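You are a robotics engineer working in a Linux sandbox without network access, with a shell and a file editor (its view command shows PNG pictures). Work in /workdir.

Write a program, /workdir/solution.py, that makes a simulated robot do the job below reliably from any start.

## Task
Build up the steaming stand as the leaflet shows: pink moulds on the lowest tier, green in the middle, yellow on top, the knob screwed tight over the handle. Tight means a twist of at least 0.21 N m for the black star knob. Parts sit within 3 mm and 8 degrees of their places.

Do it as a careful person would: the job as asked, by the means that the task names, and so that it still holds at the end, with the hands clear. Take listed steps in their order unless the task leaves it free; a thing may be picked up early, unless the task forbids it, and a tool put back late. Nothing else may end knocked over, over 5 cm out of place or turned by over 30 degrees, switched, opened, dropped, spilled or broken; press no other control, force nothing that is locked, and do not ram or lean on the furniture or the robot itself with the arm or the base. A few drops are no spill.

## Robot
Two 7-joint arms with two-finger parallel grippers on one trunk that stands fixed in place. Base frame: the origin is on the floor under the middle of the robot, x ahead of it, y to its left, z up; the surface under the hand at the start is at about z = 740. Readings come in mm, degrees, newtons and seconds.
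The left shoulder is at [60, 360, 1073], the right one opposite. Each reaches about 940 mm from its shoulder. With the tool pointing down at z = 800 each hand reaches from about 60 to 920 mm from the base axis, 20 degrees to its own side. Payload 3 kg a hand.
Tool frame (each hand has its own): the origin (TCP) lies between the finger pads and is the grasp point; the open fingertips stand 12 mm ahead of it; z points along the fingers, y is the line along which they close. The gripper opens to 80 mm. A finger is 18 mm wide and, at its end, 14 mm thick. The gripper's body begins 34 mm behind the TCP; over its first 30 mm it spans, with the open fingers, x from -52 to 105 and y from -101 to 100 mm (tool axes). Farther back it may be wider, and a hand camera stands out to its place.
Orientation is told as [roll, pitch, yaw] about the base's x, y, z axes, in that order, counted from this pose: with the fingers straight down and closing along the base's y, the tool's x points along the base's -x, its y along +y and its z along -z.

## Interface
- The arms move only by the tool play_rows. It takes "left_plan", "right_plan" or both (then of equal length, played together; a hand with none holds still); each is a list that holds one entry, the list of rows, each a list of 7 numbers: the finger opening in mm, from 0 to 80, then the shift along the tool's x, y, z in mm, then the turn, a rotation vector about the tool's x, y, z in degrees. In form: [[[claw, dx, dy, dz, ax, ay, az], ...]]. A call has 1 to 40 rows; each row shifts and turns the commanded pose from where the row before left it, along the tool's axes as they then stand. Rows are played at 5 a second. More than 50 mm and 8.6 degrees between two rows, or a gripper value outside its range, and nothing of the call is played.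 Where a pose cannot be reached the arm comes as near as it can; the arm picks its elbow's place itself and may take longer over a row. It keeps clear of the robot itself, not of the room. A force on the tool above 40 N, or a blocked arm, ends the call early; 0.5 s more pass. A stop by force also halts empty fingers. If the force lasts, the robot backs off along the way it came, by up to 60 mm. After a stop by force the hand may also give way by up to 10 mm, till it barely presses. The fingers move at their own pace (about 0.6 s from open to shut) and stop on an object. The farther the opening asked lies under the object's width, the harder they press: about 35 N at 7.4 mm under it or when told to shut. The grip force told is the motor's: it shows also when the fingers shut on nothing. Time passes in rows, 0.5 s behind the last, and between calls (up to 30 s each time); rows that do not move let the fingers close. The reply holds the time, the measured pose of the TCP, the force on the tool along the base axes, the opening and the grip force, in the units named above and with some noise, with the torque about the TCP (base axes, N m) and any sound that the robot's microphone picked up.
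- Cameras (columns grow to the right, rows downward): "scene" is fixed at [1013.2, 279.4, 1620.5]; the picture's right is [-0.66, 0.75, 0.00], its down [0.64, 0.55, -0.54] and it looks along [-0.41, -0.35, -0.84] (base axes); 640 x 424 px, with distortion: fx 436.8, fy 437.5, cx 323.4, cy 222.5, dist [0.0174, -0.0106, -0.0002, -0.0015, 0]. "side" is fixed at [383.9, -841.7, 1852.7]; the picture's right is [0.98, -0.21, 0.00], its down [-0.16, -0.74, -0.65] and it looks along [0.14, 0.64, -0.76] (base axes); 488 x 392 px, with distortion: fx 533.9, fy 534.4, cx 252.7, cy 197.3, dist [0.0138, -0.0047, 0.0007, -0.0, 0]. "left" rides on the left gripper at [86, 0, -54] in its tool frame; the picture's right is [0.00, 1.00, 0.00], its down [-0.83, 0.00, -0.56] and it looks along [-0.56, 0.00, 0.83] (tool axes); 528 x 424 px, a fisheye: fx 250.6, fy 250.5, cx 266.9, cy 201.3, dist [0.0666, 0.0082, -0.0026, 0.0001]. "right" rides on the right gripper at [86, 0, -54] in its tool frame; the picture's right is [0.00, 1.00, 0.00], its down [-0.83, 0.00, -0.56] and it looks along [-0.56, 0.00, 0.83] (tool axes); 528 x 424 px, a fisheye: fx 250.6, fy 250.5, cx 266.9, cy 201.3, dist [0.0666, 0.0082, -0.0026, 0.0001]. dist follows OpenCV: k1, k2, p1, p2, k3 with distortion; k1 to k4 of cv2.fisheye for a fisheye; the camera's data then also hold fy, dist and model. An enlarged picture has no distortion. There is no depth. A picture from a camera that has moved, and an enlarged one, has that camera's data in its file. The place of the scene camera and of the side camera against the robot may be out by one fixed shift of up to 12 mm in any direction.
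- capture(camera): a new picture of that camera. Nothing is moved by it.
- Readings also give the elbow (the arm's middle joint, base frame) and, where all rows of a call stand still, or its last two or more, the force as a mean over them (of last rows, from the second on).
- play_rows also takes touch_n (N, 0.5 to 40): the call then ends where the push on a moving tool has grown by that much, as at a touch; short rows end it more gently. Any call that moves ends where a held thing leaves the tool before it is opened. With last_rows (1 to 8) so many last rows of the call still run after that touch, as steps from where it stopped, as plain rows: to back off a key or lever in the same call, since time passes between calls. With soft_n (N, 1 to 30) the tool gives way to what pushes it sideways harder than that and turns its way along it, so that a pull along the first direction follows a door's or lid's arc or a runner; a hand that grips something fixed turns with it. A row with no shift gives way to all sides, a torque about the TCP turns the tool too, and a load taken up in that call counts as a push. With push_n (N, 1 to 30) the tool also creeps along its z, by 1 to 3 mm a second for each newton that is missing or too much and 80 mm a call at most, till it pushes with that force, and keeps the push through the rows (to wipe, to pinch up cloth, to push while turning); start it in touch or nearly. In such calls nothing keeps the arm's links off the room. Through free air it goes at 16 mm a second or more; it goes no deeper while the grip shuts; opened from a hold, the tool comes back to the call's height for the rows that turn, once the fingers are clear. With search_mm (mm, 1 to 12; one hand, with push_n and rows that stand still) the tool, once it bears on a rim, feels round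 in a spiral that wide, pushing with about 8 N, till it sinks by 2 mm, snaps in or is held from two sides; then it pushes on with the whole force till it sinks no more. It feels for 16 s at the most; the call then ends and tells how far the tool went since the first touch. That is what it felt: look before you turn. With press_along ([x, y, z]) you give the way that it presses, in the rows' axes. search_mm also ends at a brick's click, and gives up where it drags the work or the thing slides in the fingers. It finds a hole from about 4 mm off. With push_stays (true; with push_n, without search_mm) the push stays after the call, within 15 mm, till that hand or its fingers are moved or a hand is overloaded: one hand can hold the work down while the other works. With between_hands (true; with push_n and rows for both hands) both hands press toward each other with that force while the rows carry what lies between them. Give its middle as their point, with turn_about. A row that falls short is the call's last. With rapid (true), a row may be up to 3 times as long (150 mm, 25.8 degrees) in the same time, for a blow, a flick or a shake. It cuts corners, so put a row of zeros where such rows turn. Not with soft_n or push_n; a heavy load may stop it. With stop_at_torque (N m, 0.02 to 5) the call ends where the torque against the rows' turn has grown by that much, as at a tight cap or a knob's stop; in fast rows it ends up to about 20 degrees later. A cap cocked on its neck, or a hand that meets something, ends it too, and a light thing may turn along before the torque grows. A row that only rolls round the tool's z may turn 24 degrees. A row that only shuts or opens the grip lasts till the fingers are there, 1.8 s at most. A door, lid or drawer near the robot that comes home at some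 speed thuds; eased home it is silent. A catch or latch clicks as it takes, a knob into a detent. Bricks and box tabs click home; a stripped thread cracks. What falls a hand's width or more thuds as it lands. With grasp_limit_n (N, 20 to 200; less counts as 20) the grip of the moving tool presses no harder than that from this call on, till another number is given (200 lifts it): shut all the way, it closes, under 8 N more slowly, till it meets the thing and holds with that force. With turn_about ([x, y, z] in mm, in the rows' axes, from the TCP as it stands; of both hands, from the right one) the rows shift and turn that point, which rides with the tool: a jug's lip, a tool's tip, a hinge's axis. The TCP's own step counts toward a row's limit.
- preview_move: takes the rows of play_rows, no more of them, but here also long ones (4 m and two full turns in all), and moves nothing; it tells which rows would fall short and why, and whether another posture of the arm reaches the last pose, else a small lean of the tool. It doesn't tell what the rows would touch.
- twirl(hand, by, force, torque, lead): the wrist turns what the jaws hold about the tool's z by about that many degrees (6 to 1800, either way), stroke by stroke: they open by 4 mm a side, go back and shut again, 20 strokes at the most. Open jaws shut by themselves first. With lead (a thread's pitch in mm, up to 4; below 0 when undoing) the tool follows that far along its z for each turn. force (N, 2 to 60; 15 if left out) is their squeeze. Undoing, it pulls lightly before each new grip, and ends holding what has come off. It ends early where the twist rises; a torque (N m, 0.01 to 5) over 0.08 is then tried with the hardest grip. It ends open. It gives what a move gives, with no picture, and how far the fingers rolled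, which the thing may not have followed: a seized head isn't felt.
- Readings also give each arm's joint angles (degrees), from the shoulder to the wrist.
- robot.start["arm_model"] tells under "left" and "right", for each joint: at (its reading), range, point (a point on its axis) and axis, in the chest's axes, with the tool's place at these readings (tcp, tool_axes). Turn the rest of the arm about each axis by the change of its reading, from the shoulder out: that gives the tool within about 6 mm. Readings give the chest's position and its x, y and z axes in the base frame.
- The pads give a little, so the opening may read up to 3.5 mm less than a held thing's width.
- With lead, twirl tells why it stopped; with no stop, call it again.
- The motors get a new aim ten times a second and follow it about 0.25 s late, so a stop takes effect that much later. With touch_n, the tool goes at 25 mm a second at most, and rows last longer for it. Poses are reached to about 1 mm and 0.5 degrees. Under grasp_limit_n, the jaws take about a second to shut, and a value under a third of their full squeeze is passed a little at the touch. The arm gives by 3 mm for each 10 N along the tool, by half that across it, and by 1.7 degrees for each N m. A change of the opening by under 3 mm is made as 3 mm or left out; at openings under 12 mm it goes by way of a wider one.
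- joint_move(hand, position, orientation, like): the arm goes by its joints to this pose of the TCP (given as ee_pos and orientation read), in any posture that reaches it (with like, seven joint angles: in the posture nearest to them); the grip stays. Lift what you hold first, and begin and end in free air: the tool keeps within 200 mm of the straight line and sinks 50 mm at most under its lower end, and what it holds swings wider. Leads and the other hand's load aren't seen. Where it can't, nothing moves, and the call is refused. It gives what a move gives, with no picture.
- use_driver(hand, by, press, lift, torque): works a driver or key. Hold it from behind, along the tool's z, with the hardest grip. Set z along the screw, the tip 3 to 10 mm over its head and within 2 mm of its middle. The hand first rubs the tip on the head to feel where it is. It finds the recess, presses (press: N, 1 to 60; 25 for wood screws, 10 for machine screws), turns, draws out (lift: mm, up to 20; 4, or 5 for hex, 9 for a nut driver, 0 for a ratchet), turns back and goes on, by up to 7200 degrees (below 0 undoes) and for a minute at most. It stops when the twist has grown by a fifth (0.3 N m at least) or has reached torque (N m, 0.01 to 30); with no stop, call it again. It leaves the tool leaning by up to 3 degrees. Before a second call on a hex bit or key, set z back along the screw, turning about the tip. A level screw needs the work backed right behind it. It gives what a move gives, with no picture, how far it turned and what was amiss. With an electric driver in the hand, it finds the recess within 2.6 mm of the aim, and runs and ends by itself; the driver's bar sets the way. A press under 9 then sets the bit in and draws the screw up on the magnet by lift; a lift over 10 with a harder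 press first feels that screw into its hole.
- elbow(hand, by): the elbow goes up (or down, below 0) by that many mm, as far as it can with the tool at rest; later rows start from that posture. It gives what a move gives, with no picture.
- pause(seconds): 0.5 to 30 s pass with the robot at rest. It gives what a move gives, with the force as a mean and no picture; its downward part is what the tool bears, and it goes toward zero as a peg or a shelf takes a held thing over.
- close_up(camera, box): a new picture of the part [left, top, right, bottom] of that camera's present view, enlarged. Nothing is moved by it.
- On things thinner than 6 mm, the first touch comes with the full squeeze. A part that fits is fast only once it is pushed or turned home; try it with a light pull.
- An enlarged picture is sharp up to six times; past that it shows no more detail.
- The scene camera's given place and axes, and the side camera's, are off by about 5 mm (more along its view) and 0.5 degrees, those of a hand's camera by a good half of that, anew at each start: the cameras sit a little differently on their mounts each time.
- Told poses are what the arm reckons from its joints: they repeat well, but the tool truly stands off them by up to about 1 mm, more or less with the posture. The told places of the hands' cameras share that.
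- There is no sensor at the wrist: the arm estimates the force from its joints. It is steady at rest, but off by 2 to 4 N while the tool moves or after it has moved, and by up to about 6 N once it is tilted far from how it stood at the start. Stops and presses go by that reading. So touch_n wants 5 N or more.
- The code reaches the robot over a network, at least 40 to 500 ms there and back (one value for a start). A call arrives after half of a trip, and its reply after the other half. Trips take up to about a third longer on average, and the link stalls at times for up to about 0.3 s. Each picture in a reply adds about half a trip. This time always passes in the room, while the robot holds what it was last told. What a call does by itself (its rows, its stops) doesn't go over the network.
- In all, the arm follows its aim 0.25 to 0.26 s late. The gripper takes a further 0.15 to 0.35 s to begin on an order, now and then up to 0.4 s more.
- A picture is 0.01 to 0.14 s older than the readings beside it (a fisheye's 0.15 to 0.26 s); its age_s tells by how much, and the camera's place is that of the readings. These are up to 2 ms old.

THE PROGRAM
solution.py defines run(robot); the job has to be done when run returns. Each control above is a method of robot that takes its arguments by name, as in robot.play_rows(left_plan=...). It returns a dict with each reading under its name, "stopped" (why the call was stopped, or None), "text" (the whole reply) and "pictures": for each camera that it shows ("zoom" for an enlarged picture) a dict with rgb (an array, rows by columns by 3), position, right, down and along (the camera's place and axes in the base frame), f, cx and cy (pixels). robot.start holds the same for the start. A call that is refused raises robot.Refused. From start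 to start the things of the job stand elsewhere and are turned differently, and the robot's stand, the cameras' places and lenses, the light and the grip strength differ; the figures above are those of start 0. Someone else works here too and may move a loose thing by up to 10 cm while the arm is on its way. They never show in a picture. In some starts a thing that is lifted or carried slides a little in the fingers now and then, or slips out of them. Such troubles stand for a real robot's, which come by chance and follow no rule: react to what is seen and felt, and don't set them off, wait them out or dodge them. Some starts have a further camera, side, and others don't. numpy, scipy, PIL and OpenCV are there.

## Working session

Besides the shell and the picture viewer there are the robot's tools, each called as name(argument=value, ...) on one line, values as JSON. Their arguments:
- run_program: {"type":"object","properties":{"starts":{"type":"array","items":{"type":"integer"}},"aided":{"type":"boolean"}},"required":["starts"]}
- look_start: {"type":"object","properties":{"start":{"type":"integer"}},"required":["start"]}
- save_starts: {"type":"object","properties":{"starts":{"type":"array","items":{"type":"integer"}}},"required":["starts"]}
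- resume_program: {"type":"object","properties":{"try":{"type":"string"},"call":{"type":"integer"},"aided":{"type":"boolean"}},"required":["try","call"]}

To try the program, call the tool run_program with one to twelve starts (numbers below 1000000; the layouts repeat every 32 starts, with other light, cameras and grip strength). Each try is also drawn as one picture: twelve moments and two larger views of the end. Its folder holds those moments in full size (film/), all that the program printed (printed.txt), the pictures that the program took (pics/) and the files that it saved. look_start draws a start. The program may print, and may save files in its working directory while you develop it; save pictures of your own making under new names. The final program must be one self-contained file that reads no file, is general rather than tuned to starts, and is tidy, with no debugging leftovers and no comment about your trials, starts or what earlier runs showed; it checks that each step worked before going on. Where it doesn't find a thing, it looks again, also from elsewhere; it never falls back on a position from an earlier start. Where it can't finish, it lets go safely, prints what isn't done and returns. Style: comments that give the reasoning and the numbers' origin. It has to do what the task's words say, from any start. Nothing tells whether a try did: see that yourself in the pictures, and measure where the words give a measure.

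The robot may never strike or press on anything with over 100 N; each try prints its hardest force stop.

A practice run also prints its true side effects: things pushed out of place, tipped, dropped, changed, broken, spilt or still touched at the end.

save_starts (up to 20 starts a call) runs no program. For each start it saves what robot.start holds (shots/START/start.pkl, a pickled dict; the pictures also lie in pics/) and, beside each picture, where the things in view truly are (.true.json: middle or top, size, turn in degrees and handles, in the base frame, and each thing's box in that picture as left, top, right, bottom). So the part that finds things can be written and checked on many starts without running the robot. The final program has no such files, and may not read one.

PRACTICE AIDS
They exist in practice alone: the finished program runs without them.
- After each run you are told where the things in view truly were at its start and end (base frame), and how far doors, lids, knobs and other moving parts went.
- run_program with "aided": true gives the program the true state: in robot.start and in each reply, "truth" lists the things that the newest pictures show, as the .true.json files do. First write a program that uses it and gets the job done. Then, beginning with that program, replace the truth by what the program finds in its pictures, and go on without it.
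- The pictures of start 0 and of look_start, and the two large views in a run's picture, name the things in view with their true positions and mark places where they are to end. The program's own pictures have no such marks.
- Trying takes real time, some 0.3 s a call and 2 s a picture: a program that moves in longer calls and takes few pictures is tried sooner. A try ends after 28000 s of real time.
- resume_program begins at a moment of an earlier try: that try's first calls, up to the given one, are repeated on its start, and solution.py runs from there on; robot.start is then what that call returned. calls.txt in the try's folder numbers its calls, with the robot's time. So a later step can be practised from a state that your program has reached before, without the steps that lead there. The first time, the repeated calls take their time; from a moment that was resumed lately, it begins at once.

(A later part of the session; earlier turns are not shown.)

```bash
cd /workdir/dev; sed -n 1,400p src/40_job.py
```

```text
# ---------------------------------------------------------------------------------------------
# The job.
# ---------------------------------------------------------------------------------------------
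@dataclass
class Grasp:
    """How a kind of part is taken."""
    width: float        # between the pads
    opening: float      # of the fingers while they come and go
    floor: float        # height on the part that the fingertips stay above
    tilts: dict         # the tilts to choose from, each with what it costs against the best
    twists: tuple       # turns of the part against the hand
    period: float       # turn after which the part may be taken the same way again
    seat_period: float  # and after which it fits its place again
    windows: tuple = ()       # points on the held part through which the stud can be seen
    rough_twists: tuple = ()  # further turns, which the shutting fingers undo in part


GRASPS = {
    # Leaning away from the post gives the hand room there, and the arm a longer reach.
    "mould": Grasp(2 * MOULD_R, 64, MOULD_FOOT + 2.5, {35: 0, 25: 1, 45: 2, 53: 4, 12: 6, 0: 7}, (0,), 10, 10),
    # At about 50 degrees the post rises between the palm and the camera, so that a tier can be
    # carried all the way down it.
    "tier": Grasp(2 * HUB_R, 40, HUB_H - 22, {50: 0, 53: 0.5, 35: 2, 10: 2}, tuple(range(0, 90, 10)), 90, 90,
                  np.c_[RINGS, np.zeros(4)]),
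    "handle": Grasp(2 * HANDLE_R, 56, 2.5, {35: 0, 25: 1, 12: 2, 0: 2, 45: 3}, (0, -12, 12), 180, 90,
                    [(x, y, 0) for x in (-40, 40) for y in (-27, 27)], (-30, 30, -45, 45)),
    # The wrist can only screw about the tool's z, so the knob goes on with the hand upright.
    # With a lobe toward each pad the knob lies firmest between them.
    "knob": Grasp(1.9 * KNOB_R, 46, 8.0, {0: 0}, (0,), 45, 15, circle(70, 0, 72)),
}
HOVER = 55.0  # above a grip: the fingertips then clear everything on the table
TOUCH = 7.0   # the force reading wanders by up to 4 N on the move
# A loose tier that is knocked, or forced over, can throw its moulds out of their rings. So parts
# come down the last 3 mm at 3 mm a second, and are let go just as they lie in their places.
LANDING, GENTLE = 3.0, 0.6
# The stand is loose. Pressed on the table with 15 N it takes 0.45 N m before it turns along, which
# also keeps the thread from harm; from 25 N on the pads would slide down the knob.
PUSH = dict(push_n=15, push_stays=True)
TIGHT = 0.26  # N m: the 0.21 that is asked for, and the 0.05 that its measurement may be off
PATIENCE = 6  # setbacks in a row before the job is given up
ATTEMPTS = 96  # in all: three for each part, and as many again to take parts off and put them back
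TILTS = (-25, -12, 0, 12, 25, 35, 45, 53)  # beyond these, camera or palm would touch the table


def grips(kind, rough=False):
    """The ways to hold such a part: the part in tool axes, and the cost of each way.

    Rough ways only serve to move it about on the table: with any tilt, askew, or 7 mm short of
    the pads' middle, which lengthens the arm's reach by as much.
    """
    grasp, ways = GRASPS[kind], []
    for tilt, cost in ({20: 2, 35: 2, 48: 2, **grasp.tilts} if rough else grasp.tilts).items():
        axes = tool_axes(np.array([0, 0, 0, 0, tilt]))
        # The part's axis runs through the pads' middle, 3 mm ahead of the TCP; their lowest
        # corner lies 9 mm from there along both x and z.
        height = grasp.floor + 9 * (abs(axes[2, 0]) + abs(axes[2, 2]))
        for twist in grasp.twists + grasp.rough_twists * rough:
            for short in (0, 7) if rough and tilt > 40 else (0,):
                held = Thing(kind, (0, 0, 3) + axes.T @ (short, 0, -height), axes.T @ turn(z=twist))
                ways.append((held, cost + 0.5 * short + 0.05 * abs(twist) * (kind == "handle")))
    return ways


class Job:
    def __init__(self, robot):
        self.robot = robot
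        self.hands = [Hand(robot, "right"), Hand(robot, "left")]
        # The post with its foot, its fixed tier, then each part as it is put on. Until the stand
        # is found, they are kept at the origin.
        self.stand = [Thing("post", np.array([0, 0, TABLE])), Thing("tier", np.array([0, 0, TABLE + LOWEST_TIER]))]
        self.loose = []     # the parts that lie about
        self.span = None    # of the parts on the table: least y, greatest y, greatest x
        self.tried = []     # the grips that were chosen since a part last went on: side and held part
        self.setbacks = 0   # since then
        self.thread = 0.0   # degrees that the knob on the post has still to turn before it bears
        self.tight = False

    # ----- What is known of the table -----

    def needed(self):
        """How many of each part are still off the stand."""
        return Counter(LEAFLET) - Counter(thing.key for thing in self.stand[2:])

    def missing(self):
        return self.needed() - Counter(thing.key for thing in self.loose)

    def in_order(self):
        """Whether no part is on the stand without all those that the leaflet puts on before it."""
        return [thing.key for thing in self.stand[2:]] == LEAFLET[:len(self.stand) - 2]

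    def forget(self, thing):
        (self.loose if thing in self.loose else self.stand).remove(thing)

    def from_post(self, thing):
        return np.hypot(*(thing.at - self.stand[0].at)[:2])

    def others(self, *but):
        return [thing for thing in self.stand + self.loose if thing not in but]

    def obstacles(self, *but):
        rows = [thing.cylinders() for thing in self.others(*but)]
        if self.span is None:  # until the table is surveyed, anything low may be anywhere
            return np.vstack(rows + [[600, 0, 2000, TABLE, TABLE + 70]])
        # Other people's things stand around the parts' patch; a cylinder this wide acts as a wall.
        right, left, far, wide = *self.span, 1e4
        return np.vstack(rows + [[600, right - 110 - wide, wide, TABLE, TABLE + 40],
                                 [600, left + 110 + wide, wide, TABLE, TABLE + 70],
                                 [far + 90 + wide, 0, wide, TABLE, TABLE + 120]])

    def top(self):
        """The highest tier so far, with the moulds in it."""
        first = max(k for k, thing in enumerate(self.stand) if thing.kind == "tier")
        return [thing for thing in self.stand[first:] if thing.kind in ("tier", "mould")]

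    def follow(self, part, seen):
        """Moves the stand to where one of its parts is now seen."""
        pivot, shift, angle = part.at, (seen.at - part.at) * (1, 1, 0), wrap(seen.yaw - part.yaw)
        # Only the fixed tier tells the post's turn well: a loose one has 7 degrees of play on it,
        # and the post's own top is too small. Their small turns are not passed on.
        if part is self.stand[1] or np.linalg.norm(shift) > 5 or abs(angle) > 7:
            turning = self.stand
        else:
            turning = self.top() if part.kind == "tier" else []
        for thing in self.stand:
            moved, = shifted([thing], pivot, shift, turn(z=angle * (thing in turning)))
            thing.at, thing.axes = moved.at, moved.axes

    # ----- Looking -----

    def use(self, hand):
        """Clears the way for this hand by sending the other to rest."""
        for other in self.hands:
            if other is not hand and np.linalg.norm(other.pose[:3] - other.rest[:3]) > 20:
                self.park(other)

    def park(self, hand):
        if not hand.go(hand.rest[None], np.zeros(1), self.obstacles()):
            hand.reset()

    def face(self, hand, point, distance=330, yaw=None, tilt=25, sight=25):
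        """Turns the hand's camera on the point. A sight of 25 degrees is the middle of what the fingers leave free."""
        self.use(hand)
        yaw = hand.pose[3] if yaw is None else yaw
        return hand.face(np.array(point, float), distance, self.obstacles(), yaw, tilt, sight)

    def around(self, point, distance, reach):
        """The shapes within reach of the point, seen from four sides; on the stand, from low enough to see under a tier."""
        tilt = -15 if point[2] > TABLE + 40 else 0
        hands = sorted(self.hands, key=lambda hand: 0.5 * np.linalg.norm(hand.pose[:2] - point[:2]) - hand.sign * point[1])
        for hand in hands:
            yaws, views = 180 - hand.sign * np.array([-45, 45, 135, 225]), []
            for yaw in yaws[::1 if abs(yaws[0] - hand.pose[3]) < 135 else -1]:
                if self.face(hand, point, distance, yaw, tilt, sight=48):
                    views.append(hand.look(point + reach * np.vstack([np.eye(3), -np.eye(3)])))
            if len(views) > 2:
                return Shapes(views, point, reach)
        raise Blocked("neither camera can be brought to look from all sides")

    def locate(self, point, colour):
        """The mould of that colour that lies near the point, however it lies; or None."""
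        return self.around(point, 250, 80).search(colour, self.others())

    def views(self, near=None):
        """Pictures of the table from above, one place after another; with near, the nearest first."""
        places = [(820, -170), (480, -190), (480, 170), (820, 170), (650, 300), (400, 0), (650, -350), (860, 0),
                  (650, 0), (330, -300), (330, 300), (820, -380), (820, 330)]
        if near is not None:
            places = sorted([tuple(near[:2])] + places, key=lambda place: np.linalg.norm(place - near[:2]))
        # Each further search looks from a little elsewhere, and from another side.
        aside = turn(z=137 * self.setbacks) @ (50 * (self.setbacks > 1), 0, 0)
        for x, y in places:
            for hand in sorted(self.hands, key=lambda hand: -hand.sign * y):
                yaw = 180 - hand.sign * np.interp(x, (500, 750), (30, 190)) + aside[1]
                if self.face(hand, aside + (x, y, TABLE), yaw=yaw):
                    yield hand.look()
                    break

    def review(self, view):
        """Brings up to date what is known of the loose parts in this picture."""
        for thing in [thing for thing in self.loose if not thing.astray]:
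            others, ray = self.others(thing), view.eye - thing.at
            if np.hypot(*ray[:2]) < ray[2] and view.shows(view.outline([thing])[0], others).mean() > 0.9:
                found = find_near(view, thing, 8, others)
                if found:
                    thing.at, thing.axes = found.at, found.axes
                elif tinted(view, thing, others) < 0.5:
                    self.loose.remove(thing)
        threaded = next((key for key in self.needed() if key[0] != "mould"), None)
        if self.setbacks and threaded in self.missing():
            self.recount(view, self.seats(*threaded)[0])
        for (kind, colour), count in self.missing().items():
            self.loose += spot(view, kind, colour, count, self.others(), self.setbacks > 0)

    def recount(self, view, seat):
        """Looks whether the next part for the post is on it already, where a step that went wrong may have left it."""
        ray = view.eye - seat.at
        if np.hypot(*ray[:2]) > 0.8 * ray[2]:
            return
        view = view.hand.look(np.vstack([circle(95, self.top()[0].at[2], 12, seat.at),
                                         self.stand[0].points([[0, 0, STUD_TOP + 30]])]))
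        # A tier or the handle may also hang on the post's shoulder, the knob anywhere on its thread.
        for height in (0, 4, THREAD) if seat.kind == "knob" else (0, TABLE + POST_TOP - seat.at[2]):
            found = find_near(view, seat.moved(seat.at + (0, 0, height)), 4, self.others())
            if found and self.from_post(found) < 2.8:
                (self.stand if seat.kind == "knob" or not height else self.loose).append(found)
                return

    def survey(self, near=None):
        """Looks about until every part that is off the stand is known."""
        decoys = []
        for view in self.views(near):
            self.review(view)
            # A mould that has fallen may lie on its side or on its head.
            for colour in COLOURS if self.setbacks else ():
                for middle in patches(view, colour, TABLE + 20, 24, 0.3, self.others() + decoys,
                                      self.missing()["mould", colour]):
                    found = self.locate(middle, colour)
                    (self.loose if found else decoys).append(found or lying(colour, middle, (0, 0, 1)))
            if not self.missing():
                break
        rows = np.vstack([thing.at for thing in self.others()])
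        span = rows[:, 1].min(), rows[:, 1].max(), rows[:, 0].max()
        self.span = span if self.span is None else (min(span[0], self.span[0]), *np.maximum(span, self.span)[1:])

    def fit_stand(self, view, top, others=()):
        """Fits the top tier with its moulds. These have a millimetre of play, and a loose tier rocks."""
        rock = 0 if self.top()[0] is self.stand[1] else 2
        found = fit(view, top, (4, 4, 0, rock, rock, 4), others, play=1.2)
        if found.match < SURE["stand"] and len(top) > 1:
            # With moulds out of their places, the steel between them still tells; a little less surely.
            bare = fit(view, top[:1], (4, 4, 0, rock, rock, 4), [*others, *top[1:]], play=1.2)
            if bare.match - 0.1 > found.match:
                return Fit(bare.things + top[1:], bare.match - 0.1, found.sight)
        return found

    def see_stand(self, view, more=()):
        """Finds the top tier close to where it was last seen, behind the further things that may hide it."""
        top = self.top()
        for reach, turns in ((0, [0]), (12, range(-24, 25, 4))):
            found = self.fit_stand(view, sweep(view, top, reach, turns), self.others(*top) + list(more))
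            if found.sight > 0.15 and found.match > SURE["stand"]:
                return self.follow(top[0], found.thing)
        raise Blocked("the stand is no longer where it was seen")

    def search_stand(self, view):
        """Looks for the stand anywhere in the picture; False if it is not there."""
        top, best = self.top(), Fit([])
        for middle in patches(view, None, (TABLE + top[0].at[2]) / 2, 60, 0.4, [], 4):
            guess = shifted(top, top[0].at, (middle - top[0].at) * (1, 1, 0), np.eye(3))
            found = self.fit_stand(view, sweep(view, guess, 60, range(-44, 45, 4)))
            best = max(best, found, key=lambda each: each.match * each.sight)
        if best.match < 0.45:
            return False
        # Shifted by one ring, half of the outline still fits; so most of it has to be in sight.
        found = self.fit_stand(view.hand.look(circle(100, top[0].at[2] + 10, 12, best.thing.at)), best.things)
        if found.sight < 0.65 or found.match < SURE["stand"]:
            return False
        self.follow(top[0], found.thing)
        return True

    def find_stand(self):
        if not any(map(self.search_stand, self.views(self.stand[0].at if self.stand[0].at[0] else None))):
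            raise Blocked("the stand cannot be found")

    def inspect(self):
        """Finds anew which moulds sit in their rings, and how others lie near the stand; False if any has left."""
        middle = np.r_[self.stand[0].at[:2], max(self.top()[0].at[2] - 20, TABLE + 30)]
        shapes = self.around(middle, 310, 135)
        self.see_stand(shapes.views[-1])
        self.loose = [thing for thing in self.loose if not thing.astray or self.from_post(thing) > 100]
        tiers, count = dict(zip(COLOURS, [part for part in self.stand if part.kind == "tier"])), len(self.stand)
        for colour in COLOURS[::-1]:  # from the top down, as each tier hides part of the next
            for at in tiers[colour].points(SEATS) if colour in tiers else ():
                self.stand = [part for part in self.stand if part.colour != colour or np.linalg.norm(part.at - at) > 30]
                seat = Thing("mould", at, colour=colour)
                if shapes.seated(seat, self.others()):
                    self.stand.insert(self.stand.index(tiers[colour]) + 1, seat)
            while self.missing()["mould", colour] and (found := shapes.search(colour, self.others())):
                self.loose.append(found)
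        return len(self.stand) >= count

    def calibrate(self, hand):
        """Finds how the hand's camera truly sits, by viewing the lowest tier from all sides."""
        for _ in range(3):
            sightings = []
            for yaw, tilt, distance in ((10, 0, 270), (100, 25, 330), (200, 0, 270), (200, 45, 250)):
                tier = self.stand[1]
                if not self.face(hand, tier.at, distance, 180 - hand.sign * yaw, tilt):
                    continue
                view = hand.look(circle(95, tier.at[2], 12, tier.at))
                found = fit(view, sweep(view, [tier], 16, (-4, 0, 4)), (3, 3, 8, 1, 1, 3), self.stand[:1])
                if found.match < SURE["tier"]:
                    self.find_stand()
                    break
                sightings.append((view, found))
            if len(sightings) >= 3:
                mount, bias, discord = solve_mount(sightings, TABLE + LOWEST_TIER)
                if discord < 1.0:  # more means that the stand was moved between the views
                    hand.mount, hand.bias = mount, bias
                    hand.pose[2] -= bias
                    return
        raise Blocked(f"the {hand.side} camera cannot be calibrated")

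    # ----- Choosing -----

    def best_marks(self, hand, ways, place, period, obstacles):
        """For each way to hold a part, the mark of the best pose that has it at that place."""
        sets = [hand.poses_for(held, place, period) for held, _ in ways]
        marks = hand.rate(np.vstack(sets), GRASPS[place.kind].opening, obstacles)
        return np.array([m.max(initial=-np.inf) for m in np.split(marks, np.cumsum([len(s) for s in sets])[:-1])])

    def options(self, things, seats, ways):
        """The marks for taking each thing to each seat, by [thing, seat, hand, way to hold it]."""
        grasp = GRASPS[things[0].kind]
        takes = np.array([[self.best_marks(hand, ways, thing, grasp.period, self.obstacles(thing))
                           for hand in self.hands] for thing in things])[:, None]
        puts = np.array([[self.best_marks(hand, ways, seat, grasp.seat_period, self.obstacles())
                          for hand in self.hands] for seat in seats])[None]
        # After a setback the same hand with the same tilt is a worse bet.
        tries = np.array([[sum(side == hand.side and np.allclose(old.axes[:, 2], held.axes[:, 2])
                               for side, old in self.tried) for held, _ in ways] for hand in self.hands])
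        return np.minimum(takes, puts) + 0.2 * (takes + puts) - [cost for _, cost in ways] - 3 * tries

    def choose(self, things, seats, rough=False):
        """The next thing, seat, hand and grip, such that the other things can still reach the other seats."""
        if not seats:
            return None
        ways = grips(things[0].kind, rough)
        marks = self.options(things, seats, ways)
        best = marks.max((2, 3)).clip(-100)
        pairs = [pair for pair in zip(*linear_sum_assignment(-best))
                 if best[pair] > -100 and (rough or self.balances(seats[pair[1]]))]
        if not pairs:
            return None
        # The hardest pair goes first, while the tier is still empty around its seat.
        pair = min(pairs, key=lambda pair: best[pair])
        hand, way = np.unravel_index(marks[pair].argmax(), marks[pair].shape)
        return things[pair[0]], seats[pair[1]], self.hands[hand], ways[way][0]

    def balances(self, seat):
        """A loose tier tips under one mould, or two side by side; so its second goes opposite the first."""
        tier, *moulds = self.top()
        return tier is self.stand[1] or len(moulds) != 1 or np.linalg.norm(seat.at - moulds[0].at) > 100

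    def free_places(self, thing):
        """Places on the table with room for the thing and the fingers, the roomiest near the middle first."""
        grid = level_grid((360, -300), (760, 300), TABLE, 20).reshape(-1, 3)
        size = np.abs(thing.cylinders()[:, :2] - thing.at[:2]).max() * 1.42 + thing.cylinders()[:, 2].max()
        room = clearance(grid[:, None], size, self.obstacles(thing))
        room = np.minimum(room, np.linalg.norm(grid - self.stand[0].at, axis=1) - 190)  # room for the palm
        marks = np.where(room > 12, room.clip(None, 60) - 0.08 * np.linalg.norm(grid[:, :2] - (540, 0), axis=1), -np.inf)
        places = []
        while len(places) < 5 and np.isfinite(marks.max()):
            places.append(Thing(thing.kind, grid[marks.argmax()], colour=thing.colour))
            marks[np.linalg.norm(grid - places[-1].at, axis=1) < 70] = -np.inf
        return places

    def seats(self, kind, colour):
        """The places on the stand where the next part of that kind may go."""
        post, (tier, *moulds) = self.stand[0], self.top()
        if kind == "mould":
            seats = [Thing(kind, at, colour=colour) for at in tier.points(SEATS)]
            return [seat for seat in seats if not overlaps(seat, moulds + self.loose)]
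        height = tier.at[2] + HUB_H + HANDLE_H * (kind == "knob")
        return [Thing(kind, np.r_[post.at[:2], height], post.axes)]

    # ----- Taking and putting down -----

    def approach(self, hand, held, place, period, height, *but):
        """Travels to that height above the best pose that has the held part at that place."""
        poses = hand.poses_for(held, place, period)
        marks = hand.rate(poses, GRASPS[place.kind].opening, self.obstacles(*but))
        marks -= 0.01 * np.abs(poses[:, 3] - hand.pose[3])
        if not hand.go(raised(poses, height), marks, self.obstacles(), poses):
            raise Blocked(f"the {hand.side} arm finds no way with the {place.name}")

    def pick(self, hand, thing, held):
        grasp = GRASPS[thing.kind]
        self.tried.append((hand.side, held))
        self.use(hand)
        hand.claw = grasp.opening
        self.approach(hand, held, thing, grasp.period, HOVER, thing)
        reach = np.abs(OUTLINES[thing.kind][:, :2]).max() + 14
        view = hand.look(np.vstack([circle(reach, z, 12, thing.at) for z in (thing.at[2], thing.at[2] + 26)]))
        found = find_near(view, thing, 12, self.others(thing))
        if not found:
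            self.forget(thing)
            raise Blocked(f"the {thing.name} is no longer where it was seen")
        thing.at, thing.axes = found.at, found.axes
        # The pads give by up to 3.5 mm.
        self.seize(hand, thing, hand.nearest(hand.poses_for(held, thing, grasp.period)), grasp.width - 4.5)
        hand.held.at[1] = 0  # the fingers have centred it

    def seize(self, hand, thing, pose, narrowest):
        """Goes down to that pose and shuts the fingers on the thing."""
        hand.move(raised(pose, HOVER - 15))
        if hand.move(pose, touch_n=TOUCH):
            raise Blocked(f"the fingers met something on their way down to the {thing.name}")
```

```bash
cd /workdir/dev; sed -n 400,810p src/40_job.py
```

```text
            raise Blocked(f"the fingers met something on their way down to the {thing.name}")
        hand.grip(0)
        self.forget(thing)
        if not narrowest < hand.width < GRASPS[thing.kind].width + 4:
            raise Blocked(f"the fingers shut to {hand.width:.0f} mm, not on the {thing.name}")
        hand.hold(thing)

    def see_held(self, hand, view=None):
        """Measures how the part sits in the fingers, in which it may have slid or swung."""
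        part = hand.carried()
        view = view or hand.look(part.points(OUTLINES[part.kind][:, :3]))
        slid, swung = (fit(view, [part], spread, (), hand.pose[3]) for spread in ((4, 1, 8, 1, 1.5, 4), (10, 1, 14, 1, 25, 8)))
        found = swung if swung.match > slid.match + 0.12 else slid
        if found.match < SURE[part.kind]:
            raise Blocked(f"the {part.name} does not sit in the fingers as it should")
        hand.hold(found.thing)

    def release(self, hand, height=HOVER):
        """Opens the fingers and lifts them clear; returns the part as it was let go."""
        part = hand.carried()
        hand.held = None
        hand.grip(GRASPS[part.kind].opening)
        hand.move(raised(hand.pose, height))
        return part

    def set_down(self, hand, places):
        """Puts the held part on the table, at the first of the places that the hand can reach."""
        for place in places:
            if np.isfinite(self.best_marks(hand, [(hand.held, 0)], place, 15, self.obstacles())[0]):
                self.approach(hand, hand.held, place, 15, HOVER)
                hand.move(raised(hand.nearest(hand.poses_for(hand.held, place, 15)), -1), touch_n=TOUCH)
                part = self.release(hand)
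                self.loose.append(place.moved(axes=turn(z=part.yaw)))
                return
        raise Blocked(f"there is no room to put down the {hand.held.name}")

    # ----- Putting on -----

    def seat_mould(self, hand, seat):
        """Brings the held mould just over its ring, measuring both anew before each move, and lets it in."""
        tier = self.top()[0]
        ring = (seat.at - tier.at) @ tier.axes
        self.approach(hand, hand.held, seat, 10, 45)
        for _ in range(5):
            view = hand.look(np.vstack([circle(80, tier.at[2], 12, tier.at),
                                        hand.carried().points(circle(36, MOULD_H, 12))]))
            self.see_held(hand, view)
            self.see_stand(view, [hand.carried()])
            seat.at = tier.points(ring)
            off = hand.carried().at - seat.at
            log("mould off", off)
            pose = hand.nearest(hand.poses_for(hand.held, seat, 10))
            # The foot has a millimetre of play in the ring.
            if off[2] < MOULD_FOOT + 4 and np.hypot(*off[:2]) < 1.1:
                break
            hand.move(raised(pose, MOULD_FOOT + 1), touch_n=TOUCH)
        else:
            raise Blocked(f"the {seat.name} cannot be brought over its ring")
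        # The held mould's rounded rim makes it seem 0.7 mm lower than it is. It is let go a
        # millimetre above its seat, unless it has to press a tipped tier back level.
        tipped = tier is not self.stand[1] and len(self.top()) == 2
        hand.move(raised(pose, LANDING), touch_n=TOUCH)
        # The joints lag by 0.4 mm at random, so making up for all of the last lag would overshoot.
        lag = hand.pose - raised(pose, LANDING)
        hand.move(raised(pose, -0.7 if tipped else 0.4) + 0.4 * lag, step=GENTLE, touch_n=TOUCH)
        log("mould end", hand.carried().at - seat.at)
        self.release(hand)
        view = hand.look(circle(95, tier.at[2] + 10, 12, tier.at))
        self.see_stand(view, [seat])
        self.stand.append(seat.moved(tier.points(ring)))
        if not all(seems_seated(view, mould, self.others(mould)) for mould in self.top()[1:]):
            raise Blocked(f"a {seat.name} does not seem to sit in its ring")

    def see_post(self, hand):
        post = self.stand[0]
        view = hand.look(np.vstack([circle(12, post.at[2] + z, 8, post.at) for z in (POST_TOP, STUD_TOP)]))
        # The two hands' cameras may disagree by 5 mm.
        fits = [fit(view, start, (4, 4, 0, 0, 0, 4), self.others(post)) for start in ([post], sweep(view, [post], 9, [0]))]
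        found = max(fits, key=lambda each: each.match)
        if found.match < SURE["post"]:
            raise Blocked("the post is no longer where it was seen")
        self.follow(post, found.thing)

    def line_up(self, hand):
        """Brings the held part's hole just over the stud; returns the pose that has it in its place."""
        kind, post = hand.held.kind, self.stand[0]
        grasp, seat = GRASPS[kind], self.seats(kind, "")[0]
        above = TABLE + STUD_TOP + 12 - seat.at[2]
        poses = hand.poses_for(hand.held, seat, grasp.seat_period)
        # First the hand stands aside, so that its camera sees the stud through a ring or past the part.
        aside = raised(poses, above)
        for pose in aside:
            eye = pose[:3] + tool_axes(pose) @ hand.eye
            windows = hand.carried(pose).points(grasp.windows)
            ray = windows[np.linalg.norm(windows - eye, axis=1).argmin()] - eye
            pose[:2] += post.at[:2] - (eye + ray * (TABLE + STUD_TOP - eye[2]) / ray[2])[:2]
        marks = np.minimum(*(hand.rate(these, grasp.opening, self.obstacles()) for these in (poses, aside)))
        if not hand.go(aside, marks - 0.01 * np.abs(poses[:, 3] - hand.pose[3]), self.obstacles(), poses):
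            raise Blocked(f"the {hand.side} arm finds no way to the post with the {kind}")
        self.see_held(hand)
        self.see_post(hand)
        pose = hand.nearest(hand.poses_for(hand.held, self.seats(kind, "")[0], grasp.seat_period))
        hand.move(raised(pose, above), raised(pose, above - 8))
        return pose

    def lower(self, hand, stop, enough):
        """Takes the held part down over the post to `stop` above its place, or at least to `enough`."""
        for _ in range(3):
            pose = self.line_up(hand)
            # The holes leave half a millimetre of play. Where the part comes to bear on the stud or on
            # the post's shoulder instead, it is rubbed there in growing circles until it drops in.
            for radius in (0, 0.7, 1.3, 1.9):
                if radius:
                    hand.rub(radius)
                hand.move(raised(pose, stop), touch_n=TOUCH)
                log("left", radius, hand.pose[2] - pose[2])
                if hand.pose[2] < pose[2] + enough:
                    return
            hand.move(raised(hand.pose, TABLE + STUD_TOP + 12 - hand.carried().at[2]))
        raise Blocked(f"the {hand.held.name} does not go down the post")

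    def confirm(self, hand, part):
        """Looks whether the part that was just let go sits at its height on the post."""
        seat = self.seats(part.kind, "")[0].moved(axes=turn(z=part.yaw))
        view = hand.look(seat.points(1.2 * OUTLINES[part.kind][:, :3]))
        found = fit(view, [seat], (4, 4, 4, 2, 2, 8), self.others())
        log("on", found.match, found.thing.at - seat.at, found.thing.lean, wrap(found.thing.yaw - self.stand[0].yaw, 90))
        if found.match < SURE[part.kind] or found.thing.at[2] > seat.at[2] + 2.8:
            raise Blocked(f"the {part.name} does not sit on the post")
        self.stand.append(seat.moved(np.r_[found.thing.at[:2], seat.at[2]], turn(z=found.thing.yaw)))

    def slide_on(self, hand):
        """Puts the held tier or handle on the square post."""
        self.lower(hand, LANDING, 8)  # it may have slid 5 mm down in the fingers
        hand.move(raised(hand.pose, -2 * LANDING), step=GENTLE, touch_n=TOUCH)
        log("slid", hand.carried().at - self.seats(hand.held.kind, "")[0].at)
        self.confirm(hand, self.release(hand, TABLE + STUD_TOP + 30 - hand.pose[2]))

    def wrench(self, hand, angle):
        """Shuts the fingers hard on the knob and turns it slowly; returns whether the twist rose. The push stays."""
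        room = hand.roll_room()[int(angle < 0)]
        hand.move(np.r_[hand.pose[:3], hand.pose[3] + np.sign(angle) * max(abs(angle) + 45 - room, 0), 0])
        hand.grip(0)
        if abs(hand.width - GRASPS["knob"].width) > 4:
            raise Blocked("the knob is no longer between the fingers")
        return hand.play(np.vstack([still(3), rolls(angle, 5)]), stop_at_torque=0.3 if angle > 0 else 0.6, **PUSH)

    def tighten(self, hand):
        """Gives the knob a firm turn and lets it go; True if it is then tight."""
        bears = self.wrench(hand, 110)
        if bears:  # from here the twist grows by 0.014 N m a degree
            hand.play(still(4), **PUSH)
            twist = hand.mean_twist(**PUSH)
        hand.ease()
        hand.grip(GRASPS["knob"].opening)
        if not bears:
            return False
        # The same roll with open fingers tells how much of that reading was the wrist's own friction.
        hand.play(rolls(-16))
        free = hand.mean_twist()
        log("twist", twist, free)
        return twist - free > TIGHT

    def let_be(self, hand):
        """Counts the held knob as part of the stand, so that nothing tries to lift it off its thread."""
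        self.stand.append(hand.carried())
        hand.held = None

    def screw_down(self, hand):
        """Screws the held knob, which is on its thread, down until it is tight."""
        self.let_be(hand)
        # The quick strokes stop short, because they would jolt the stand once the knob bears.
        for _ in range(5):
            if self.thread > 60:
                self.thread -= hand.twirl(min(self.thread - 45, 1000))
        hand.grip(GRASPS["knob"].opening)
        # These slow strokes are enough for the whole thread, should the quick ones have slipped.
        if not any(self.tighten(hand) for _ in range(22)):
            raise Blocked("the knob does not get tight")
        hand.move(raised(hand.pose, 40))
        self.confirm(hand, self.stand.pop())
        self.tight = True

    # ----- Putting right -----

    def unscrew(self, hand):
        """Turns the held knob off its thread."""
        in_hand, self.tight = hand.held, False
        self.let_be(hand)
        hand.grip(GRASPS["knob"].opening)
        self.wrench(hand, -50)
        hand.ease()
        hand.grip(GRASPS["knob"].opening)
        for _ in range(5):
            self.thread += hand.twirl(-1000)
            if hand.width < GRASPS["knob"].width + 2:  # it ends holding what has come off
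                hand.grip(0)
                self.stand.pop()
                hand.held = in_hand
                return
        raise Blocked("the knob does not come off")

    def relay(self, thing):
        """Moves the thing to a roomy place on the table within reach of both hands; False if it cannot be taken."""
        mounted = thing in self.stand
        plan = self.choose([thing], self.free_places(thing), rough=not mounted)
        if not plan:
            return False
        _, place, hand, held = plan
        self.pick(hand, thing, held)
        if mounted and thing.kind == "knob":
            self.unscrew(hand)
        if self.from_post(thing) < STUD_R:
            hand.move(raised(hand.pose, TABLE + STUD_TOP + 12 - hand.carried().at[2]))
        self.set_down(hand, [place] + self.free_places(thing))
        self.tried.pop()
        return True

    def reach_for(self, mould):
        """Travels above the best grip on a mould that lies anyhow; returns the hand and that pose."""
        floors = [part.at[2] + RING_H for part in self.stand if part.kind == "tier" and self.from_post(mould) < 100]
        floor, plans = max([TABLE] + [z for z in floors if z < mould.waist[2]]), []
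        for hand in self.hands:
            poses = np.array([[*mould.waist, yaw, tilt] for yaw in hand.yaws(7) for tilt in TILTS])
            axes = tool_axes(poses)
            poses[:, 2] = np.maximum(poses[:, 2], floor + 2.5 + 9 * np.abs(axes[:, 2, ::2]).sum(1))
            poses[:, :3] -= 3 * axes[..., 2]
            # The fingers should shut across the mould's axis, and a tilt that the hand can take should right it.
            x, y, z = (mould.axes[:, 2] @ axes).T
            askew, upright = np.degrees([np.arcsin(np.abs(y).clip(0, 1)), np.arctan2(x, -z)])
            marks = hand.rate(poses, GRASPS["mould"].opening, self.obstacles(mould)) - 0.7 * askew.clip(0, 35)
            marks -= 0.4 * (np.abs(upright - upright.clip(TILTS[0], TILTS[-1])) - 15).clip(0)
            # After a setback, another grip gets its chance.
            marks += np.random.default_rng(self.setbacks).normal(0, max(self.setbacks - 1, 0), len(marks))
            plans.append((hand, poses, marks))
        for hand, poses, marks in sorted(plans, key=lambda plan: -plan[2].max()):
            if np.isfinite(marks.max()):
                self.use(hand)
                hand.claw = GRASPS["mould"].opening
                if hand.go(raised(poses, HOVER), marks, self.obstacles(), poses):
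                    return hand, poses[np.abs(raised(poses, HOVER) - hand.pose).sum(1).argmin()]
        raise Blocked(f"no grip can take the {mould.name} from where it lies")

    def right(self, stray):
        """Puts a mould that is astray on the table, as upright as it can. From its head that takes two goes."""
        self.loose.remove(stray)
        mould = self.locate(stray.waist, stray.colour)
        if not mould:
            raise Blocked(f"the {stray.name} is no longer where it was seen")
        self.loose.append(mould)
        if not mould.astray:
            return
        hand, pose = self.reach_for(mould)
        log("right", pose, "axis in tool", mould.axes[:, 2] @ tool_axes(pose))
        self.seize(hand, mould, pose, MOULD_H - 4.5)
        if mould.waist[2] < self.top()[0].at[2] and self.from_post(mould) < 125:  # out from under the rings first
            outward = (mould.at - self.stand[0].at)[:2] * (125 / self.from_post(mould) - 1)
            hand.move(hand.pose + np.r_[outward, 4, 0, 0], touch_n=TOUCH)
        # Taken across its axis, the mould has turned square to the fingers. It is put down as if it
        # were an upright one that stood on its lowest point.
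        axis = hand.held.axes[:, 2] * (1, hand.width < 1.8 * MOULD_R, 1)
        hand.held = lying(mould.colour, hand.held.waist, axis / np.linalg.norm(axis))
        pose = np.r_[np.zeros(4), np.clip(np.degrees(np.arctan2(axis[0], -axis[2])), TILTS[0], TILTS[-1])]
        bottom, back = hand.carried(pose).cylinders()[:, 3].min(), tool_axes(pose).T
        hand.held = hand.held.moved(back @ (0, 0, bottom), back)
        self.set_down(hand, self.free_places(hand.carried()))
        self.loose[-1] = lying(mould.colour, self.loose[-1].waist, (1, 0, 0))  # astray until it is seen standing
        if self.from_post(mould) < 100:
            self.inspect()

    # ----- The whole job -----

    def fetch(self, kind, colour):
        """Takes a part of that kind in a grip that can put it on; returns the hand and the seat."""
        things = [thing for thing in self.loose if thing.key == (kind, colour)]
        if not things:
            raise Blocked(f"no {Thing(kind, np.zeros(3), colour=colour).name} can be found")
        plan = self.choose(things, self.seats(kind, colour))
        if not plan:
            # Bring the part to a better place or, failing that, a neighbour that is in the way.
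            neighbours = [other for other in self.loose if 0 < np.linalg.norm(other.at - things[0].at) < 160]
            if any(self.relay(thing) for thing in things + neighbours):
                things = [thing for thing in self.loose if thing.key == (kind, colour)]
                plan = self.choose(things, self.seats(kind, colour))
        if not plan:
            raise Blocked(f"no grip can put the {things[0].name} on")
        thing, seat, hand, held = plan
        self.pick(hand, thing, held)
        return hand, seat

    def crowded(self, thing):
        """Whether the thing lies on the stand, or so close that the wide palm cannot get at it once that has grown."""
        if not 100 < self.from_post(thing) < 230:
            return STUD_R < self.from_post(thing) <= 100
        level = COLOURS.index(thing.colour) if thing.colour else 1 if thing.kind == "tier" else 2
        tier = self.stand[1].moved(self.stand[1].at + (0, 0, level * HUB_H))
        grown = [self.stand[0], tier] + [Thing("mould", at) for at in tier.points(SEATS)]
        obstacles, ways = np.vstack([part.cylinders() for part in grown]), grips(thing.kind)
        marks = [self.best_marks(hand, ways, thing, GRASPS[thing.kind].period, obstacles) for hand in self.hands]
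        return np.max(marks) < 11

    def put_on(self, kind, colour):
        for thing in list(self.loose):
            if self.crowded(thing):
                self.relay(thing)
        hand, seat = self.fetch(kind, colour)
        if kind == "mould":
            self.seat_mould(hand, seat)
        elif kind == "knob":
            self.lower(hand, 0, THREAD + 4)
            self.thread, self.tight = 360 * TURNS, False
            self.screw_down(hand)
        else:
            self.slide_on(hand)

    def advance(self):
        """Takes the next step: puts right what has gone wrong, from the top down, or else goes on with the leaflet."""
        stray = max((thing for thing in self.loose if thing.astray), key=lambda thing: thing.waist[2], default=None)
        last = self.stand[-1]
        if stray and (self.in_order() or stray.waist[2] > last.at[2]):
            return self.right(stray)
        if not self.in_order():
            if not self.relay(last):
                raise Blocked(f"no grip can take the {last.name} off again")
        elif self.needed():
            self.put_on(*LEAFLET[len(self.stand) - 2])
        else:  # the knob is on, but the screwing was cut short
            plan = self.choose([last], [last])
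            if not plan:
                raise Blocked("no grip can turn the knob")
            self.pick(plan[2], last, plan[3])
            self.screw_down(plan[2])
        # A full tier is checked before it is covered, and so is one that has just been uncovered.
        if (len(self.top()) == 5 or last.kind == "tier" and last not in self.stand) and not self.inspect():
            raise Blocked("a mould has left its ring")

    def free_hands(self):
        """Lifts the hands above the post, and puts down what they hold."""
        for hand in self.hands:
            if not hand.held and hand.claw == 0:
                hand.grip(min(hand.width + 16, 80))
            if hand.pose[2] < TABLE + STUD_TOP + 50:
                hand.move(np.r_[hand.pose[:2], TABLE + STUD_TOP + 60, hand.pose[3:]])
            if hand.held:
                self.search_stand(hand.look())
                self.set_down(hand, self.free_places(hand.carried()))
            hand.claw = 80.0
        if self.setbacks in (2, 4):  # an awkward posture may be to blame
            for hand in self.hands:
                self.park(hand)
                hand.reset()

    def take_stock(self):
        """Finds the stand and every part that is not yet on it."""
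        if self.setbacks or not any(self.search_stand(View(hand.lens, hand)) for hand in self.hands):
            self.find_stand()
        for hand in self.hands[::-1]:
            if not hand.mount.any():
                self.calibrate(hand)
        if self.span:
            self.inspect()
        self.survey(self.stand[0].at if self.span else None)

    def build(self):
        """Puts on part after part; returns what stopped it for good, or None when all are on."""
        for _ in range(ATTEMPTS):
            try:
                if self.setbacks:
                    self.free_hands()
                if self.setbacks or not self.span:
                    self.take_stock()
                if self.tight and not self.needed():
                    return None
                self.advance()
                self.setbacks, self.tried = 0, []
            except (Blocked, self.robot.Refused) as reason:
                print(f"Setback: {reason}.")
                self.setbacks += 1
                if self.setbacks > PATIENCE:
                    return reason
        return "parts keep coming off again"

    def leave(self):
        """Takes both hands, empty, clear of the stand."""
        for _ in range(2):
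            try:
                self.free_hands()
                for hand in self.hands:
                    self.park(hand)
                return
            except (Blocked, self.robot.Refused) as reason:
                print(f"Setback: {reason}.")


def log(*a):
    pass


def run(robot):
    job = Job(robot)
    reason = job.build()
    job.leave()
    if reason:
        left = ", ".join(f"{count} x {colour} {kind}".replace("  ", " ")
                         for (kind, colour), count in job.needed().items())
        print(f"Not done, because {reason}. Still to go on: {left}.")
    else:
        print("Done: all parts are on the stand, and the knob is tight.")
```

```bash
cd /workdir; cat dev/tails/debug.py; cat dev/ev.sh; ls runs/046_start17 | head -50; grep -n -i "setback" runs/046_start17/log.txt | head -20
```

```text
import time as _time, pickle as _pickle, os as _os
from PIL import Image as _Image
np.set_printoptions(suppress=True,precision=2,linewidth=170)
_LOG=open('log.txt','w');_N=[0];_C=[0];_T=[0.0];_QUIET=[0]
def log(*a):
    _print(*[round(float(x),2) if isinstance(x,(float,np.floating)) else x for x in a],file=_LOG,flush=True)
_print=print
def print(*a):
    _print(f'[{_T[0]:.0f}s c{_C[0]}]',*a);log('PRINT',*a)
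    if _R and 'truth' in _R[0].start:
        r=_R[0]._r.capture(camera='scene');_C[0]+=1;_Image.fromarray(r['pictures']['scene']['rgb']).save(f'setback{_C[0]}.png')
        log('TRUTH','; '.join(f"{x['name'].replace(' nest mould','')} {[int(v) for v in x['centre']]} t{x.get('tilt')}" for x in r['truth']))
_R=[]
def _tt(t): return (t.kind,t.at,t.axes,t.colour)
def _dump(name,view,things,spread,others,bearing):
    h=view.hand
    _pickle.dump((view.picture,view.tool,h.side,h.mount,h.bias,h.brown,[_tt(t) for t in things],spread,[_tt(t) for t in others],bearing),open(name,'wb'))
_fit=fit
def fit(view,things,spread,others=(),bearing=0.0,**k):
    f=_fit(view,things,spread,others,bearing,**k)
    raw=view.picture.get('model')=='fisheye'
    if raw and _QUIET[0]: return f
    _N[0]+=1;n=_N[0]
    log(f'fit {n}',view.hand.side,things[0].name,len(things),'m',float(f.match),'s',float(f.sight),'at',f.thing.at,'yaw',float(f.thing.yaw),'lean',float(f.thing.lean),'d',f.thing.at-things[0].at)
    im=(255*(view.rgb/255.)**0.75).astype(np.uint8).copy()
    for u,w in view.project(view.outline(f.things,others)[0]):
        if abs(u)<3000 and abs(w)<3000: cv2.circle(im,(int(u*8),int(w*8)),8,(255,0,0),-1,cv2.LINE_AA,3)
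    cv2.putText(im,f'{n} {things[0].name} {f.match:.2f} {f.sight:.2f}',(4,34),0,0.6,(0,255,255),1,cv2.LINE_AA)
    _Image.fromarray(im).save(f'fit{n:03d}.jpg',quality=85)
    _dump(f'fit{n:03d}.pkl',view,things,spread,others,bearing)
    return f
_review=Job.review
def _r(self,view):
    _N[0]+=1;n=_N[0];_dump(f'view{n:03d}.pkl',view,self.loose,None,self.stand,0)
    _QUIET[0]=1;t=_time.process_time();_review(self,view);_QUIET[0]=0
    log(f'view {n}',view.hand.side,view.eye,'missing',self.missing(),'cpu',_time.process_time()-t)
Job.review=_r
_play=Hand.play
def _p(self,rows,**o):
    r='?'
    try: r=_play(self,rows,**o);return r
    finally: log(f'  play c{_C[0]}',self.side,len(rows),{k:v for k,v in o.items() if k!='press_along'} or '','->',self.pose,'w',float(self.width),'F',self.force,'J',np.round(self.joints).astype(int),(r or '')[:230].replace('the force on the tool changed by as much as was asked; the commanded pose now lies on','TOUCH@').split('@')[0])
Hand.play=_p
_move=Hand.move
def _m(self,*goals,**o):
    P=[self.pose]
    for g in goals:
        c=g-P[-1];P+=list(np.linspace(P[-1],g,int(max(np.linalg.norm(c[:3])/20,np.hypot(*c[3:])/8))+2)[1:])
    pred=self.arm.follow(self.joints,np.array(P)[None])[0][0,-1]
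    r=_move(self,*goals,**o)
    if not r and goals and (np.abs(pred-self.joints).max()>8 or np.abs(goals[-1]-self.pose).max()>2): log('   PRED',np.round(pred-self.joints),'miss',self.pose-goals[-1])
    return r
Hand.move=_m
_W={}
_SEEN={}
def _moves(T):
    for x in T:
        c=np.array(x['centre'],float);old=_SEEN.setdefault(x['name'],[])
        if c[2]>770 and 'base' not in x['name']: continue
        d=min([np.linalg.norm(c-o) for o in old],default=0)
        if d>5 or not old:
            if old and ('mould' not in x['name'] or len(old)>=4) and ('tier' not in x['name'] or len(old)>=2): log(f'   NEWPLACE c{_C[0]} t={_T[0]:.0f}',x['name'],c,'tilt',x.get('tilt'),'nearest old',float(d))
            old.append(c)
def _watch(T):
    _moves(T)
    b=[x for x in T if 'base' in x['name']]
    if not b: return
    c=np.array(b[0]['centre']);out=[];bad=''
    for x in T:
        d=np.array(x['centre'])-c
        if np.hypot(*d[:2])>85 or x is b[0] or x['centre'][2]<770: continue
        n=x['name'].split()[0 if 'mould' in x['name'] else -1]
        if 'mould' in x['name']:
            dz=x['centre'][2]-dict(pink=775,green=821,yellow=867)[n]
            if dz>15: continue
            a=np.degrees(np.arctan2(d[1],d[0]))-b[0]['yaw'];q=int(a%360//90);key=(n,q)
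            dy=wrap(x['yaw']-b[0]['yaw']-_W.get(key,x['yaw']-b[0]['yaw']));_W[key]=x['yaw']-b[0]['yaw']
            if abs(dz)>2.5 or x['tilt']>6: bad=' BAD'
            if abs(dy)>2.5 or abs(dz)>2.5 or x['tilt']>6: out.append(f"{n[0]}{q}:dz{dz:.0f} t{x['tilt']} dyaw{dy:.0f}")
        elif np.hypot(*d[:2])<5: out.append(f"{n}:z{x['centre'][2]:.0f} t{x['tilt']} y{wrap(x['yaw']-b[0]['yaw'],90):.0f}")
    log(f'   WATCH c{_C[0]}{bad} base',c[:2],b[0]['yaw'],' | '.join(out))
class _Robot:
    def __init__(s,r): s._r=r;s.start=r.start;s.Refused=r.Refused;s.last=None;s.n=0;s.t0=_time.time()
    def __getattr__(s,k):
        f=getattr(s._r,k)
        def g(**a):
            s.n+=1
            if s.n>1400 or _time.time()-s.t0>2200: raise SystemExit('guard: too long')
            _C[0]+=1;r=f(**a);_T[0]=r.get('clock',_T[0]);s.last=r
            if k not in('play_rows','capture','close_up') or 'search_mm' in a or 'stop_at_torque' in a: log('   CALL',k,{x:y for x,y in a.items() if 'plan' not in x},'|',r['stopped'],'|',' '.join(l for l in r['text'].split('\n') if not l.startswith(('left_','right_','chest','clock')))[:500])
            if k in('capture','close_up') and 'truth' in r: _watch(r['truth'])
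            snd=[l for l in r['text'].split('\n') if 'sound' in l.lower() or 'heard' in l.lower()]
            if snd: log('   SOUND',snd)
            return r
        return g
def _state(J):
    return dict(stand=[_tt(t) for t in J.stand],loose=[_tt(t) for t in J.loose],span=J.span,setbacks=J.setbacks,thread=J.thread,tight=J.tight,
                hands=[{k:(_tt(v) if isinstance(v,Thing) else v.__dict__ if k=='arm' else v) for k,v in h.__dict__.items() if k!='robot'} for h in J.hands])
def _restore(robot,path):
    S=_pickle.load(open(path,'rb'));J=Job.__new__(Job);J.robot=robot;J.span=S['span'];J.setbacks=S.get('setbacks',0);J.tried=[];J.thread=S.get('thread',0);J.tight=S.get('tight',False)
    J.stand=[Thing(*t) for t in S['stand']];J.loose=[Thing(*t) for t in S['loose']];J.hands=[]
    for d in S['hands']:
        h=Hand.__new__(Hand);h.__dict__.update(d);h.robot=robot
        h.arm=Linkage.__new__(Linkage);h.arm.__dict__.update(d['arm']);h.held=d['held'] and Thing(*d['held']);J.hands.append(h)
    _C[0]=int(path.split('state')[-1].split('.')[0])
    return J
def _mark(name):
    f=getattr(Job,name)
    def g(self,*a,**k):
        _pickle.dump(_state(self),open(f'state{_C[0]}.pkl','wb'))
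        log(f'== {name} c{_C[0]} t={_T[0]:.0f}',*[(x.name,x.at) if isinstance(x,Thing) else x.side if isinstance(x,Hand) else x for x in a[:2]])
        return f(self,*a,**k)
    setattr(Job,name,g)
for _n in ('advance','free_hands','pick','screw_down','slide_on','relay','inspect','right','locate','unscrew'): _mark(_n)
_run=run
def run(robot):
    _R.append(_Robot(robot));_moves(robot.start.get('truth',[]));_run(_R[0])
def _peek(label):
    if _R and 'truth' in _R[0].start:
        r=_R[0].capture(camera='scene');log('PEEK',label,[(x['centre'],x['yaw'],x['tilt'],{k:v for k,v in x.items() if k not in('name','centre','yaw','tilt','size','box','foot_top_z')}) for x in r['truth'] if 'knob' in x['name']])
def _after(cls,name):
    f=getattr(cls,name)
    def g(self,*a,**k):
        r=f(self,*a,**k);_peek(name);return r
    setattr(cls,name,g)
_after(Hand,'twirl');_after(Job,'tighten')
_around=Job.around
def _a(self,point,distance,reach):
    S=_around(self,point,distance,reach);h=S.views[0].hand
    T=_R[0].capture(camera='scene')['truth'] if 'truth' in _R[0].start else []
    _pickle.dump(dict(views=[(v.picture,v.tool) for v in S.views],hand=(h.side,h.mount,h.bias,h.brown),middle=point,reach=reach,stand=[_tt(t) for t in self.stand],loose=[_tt(t) for t in self.loose],truth=T),open(f'shapes{_C[0]}.pkl','wb'))
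    log('   AROUND',f'shapes{_C[0]}',[(int(np.degrees(np.arctan2(*(v.eye-point)[1::-1]))),int(np.degrees(np.arccos((v.eye-point)[2]/np.linalg.norm(v.eye-point))))) for v in S.views],
        '; '.join(f"{x['name'].split()[0]} {[int(v) for v in x['centre']]} t{x.get('tilt')}" for x in T if 'mould' in x['name'] and x['tilt']>5 and np.linalg.norm(np.array(x['centre'])-point)<reach+30))
    return S
Job.around=_a
PATIENCE=3
#!/bin/bash
# ev.sh RUNDIR : the steps on the loose tiers with what the truth showed
grep -E "WATCH|mould end|^== (adv|sli|ins|rel|scr)|PRINT|SOUND|^left|^slid|^twist|^twirl|^PEEK" $1/log.txt | awk '/slide_on/{f=1} f' | sed 's/base \[[^]]*\] [-0-9.]*//; s/tier:/T/g; s/WATCH//; s/ t=.*//' | grep -vE "BAD.*[gy][0-3]:dz(9|10|11|12) t[012] dyaw0" | grep -v "== adv" | awk '{k=$0; sub(/c[0-9]+/,"",k); gsub(/ dyaw0/,"",k)} k!=p {print} {p=k}' | cut -c1-170
calls.txt
film
film.png
fit001.jpg
fit001.pkl
fit002.jpg
fit002.pkl
fit003.jpg
fit003.pkl
fit004.jpg
fit004.pkl
fit005.jpg
fit005.pkl
fit006.jpg
fit006.pkl
fit007.jpg
fit007.pkl
fit008.jpg
fit008.pkl
fit010.jpg
fit010.pkl
fit011.jpg
fit011.pkl
fit012.jpg
fit012.pkl
fit013.jpg
fit013.pkl
fit014.jpg
fit014.pkl
fit015.jpg
fit015.pkl
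fit016.jpg
fit016.pkl
fit017.jpg
fit017.pkl
fit018.jpg
fit018.pkl
fit019.jpg
fit019.pkl
fit020.jpg
fit020.pkl
fit021.jpg
fit021.pkl
fit022.jpg
fit022.pkl
fit023.jpg
fit023.pkl
fit024.jpg
fit024.pkl
fit025.jpg
600:PRINT Setback: the fingers met something on their way down to the green mould.
646:PRINT Setback: the fingers met something on their way down to the green mould.
698:PRINT Setback: the fingers met something on their way down to the green mould.
921:PRINT Setback: a yellow mould does not seem to sit in its ring.
```

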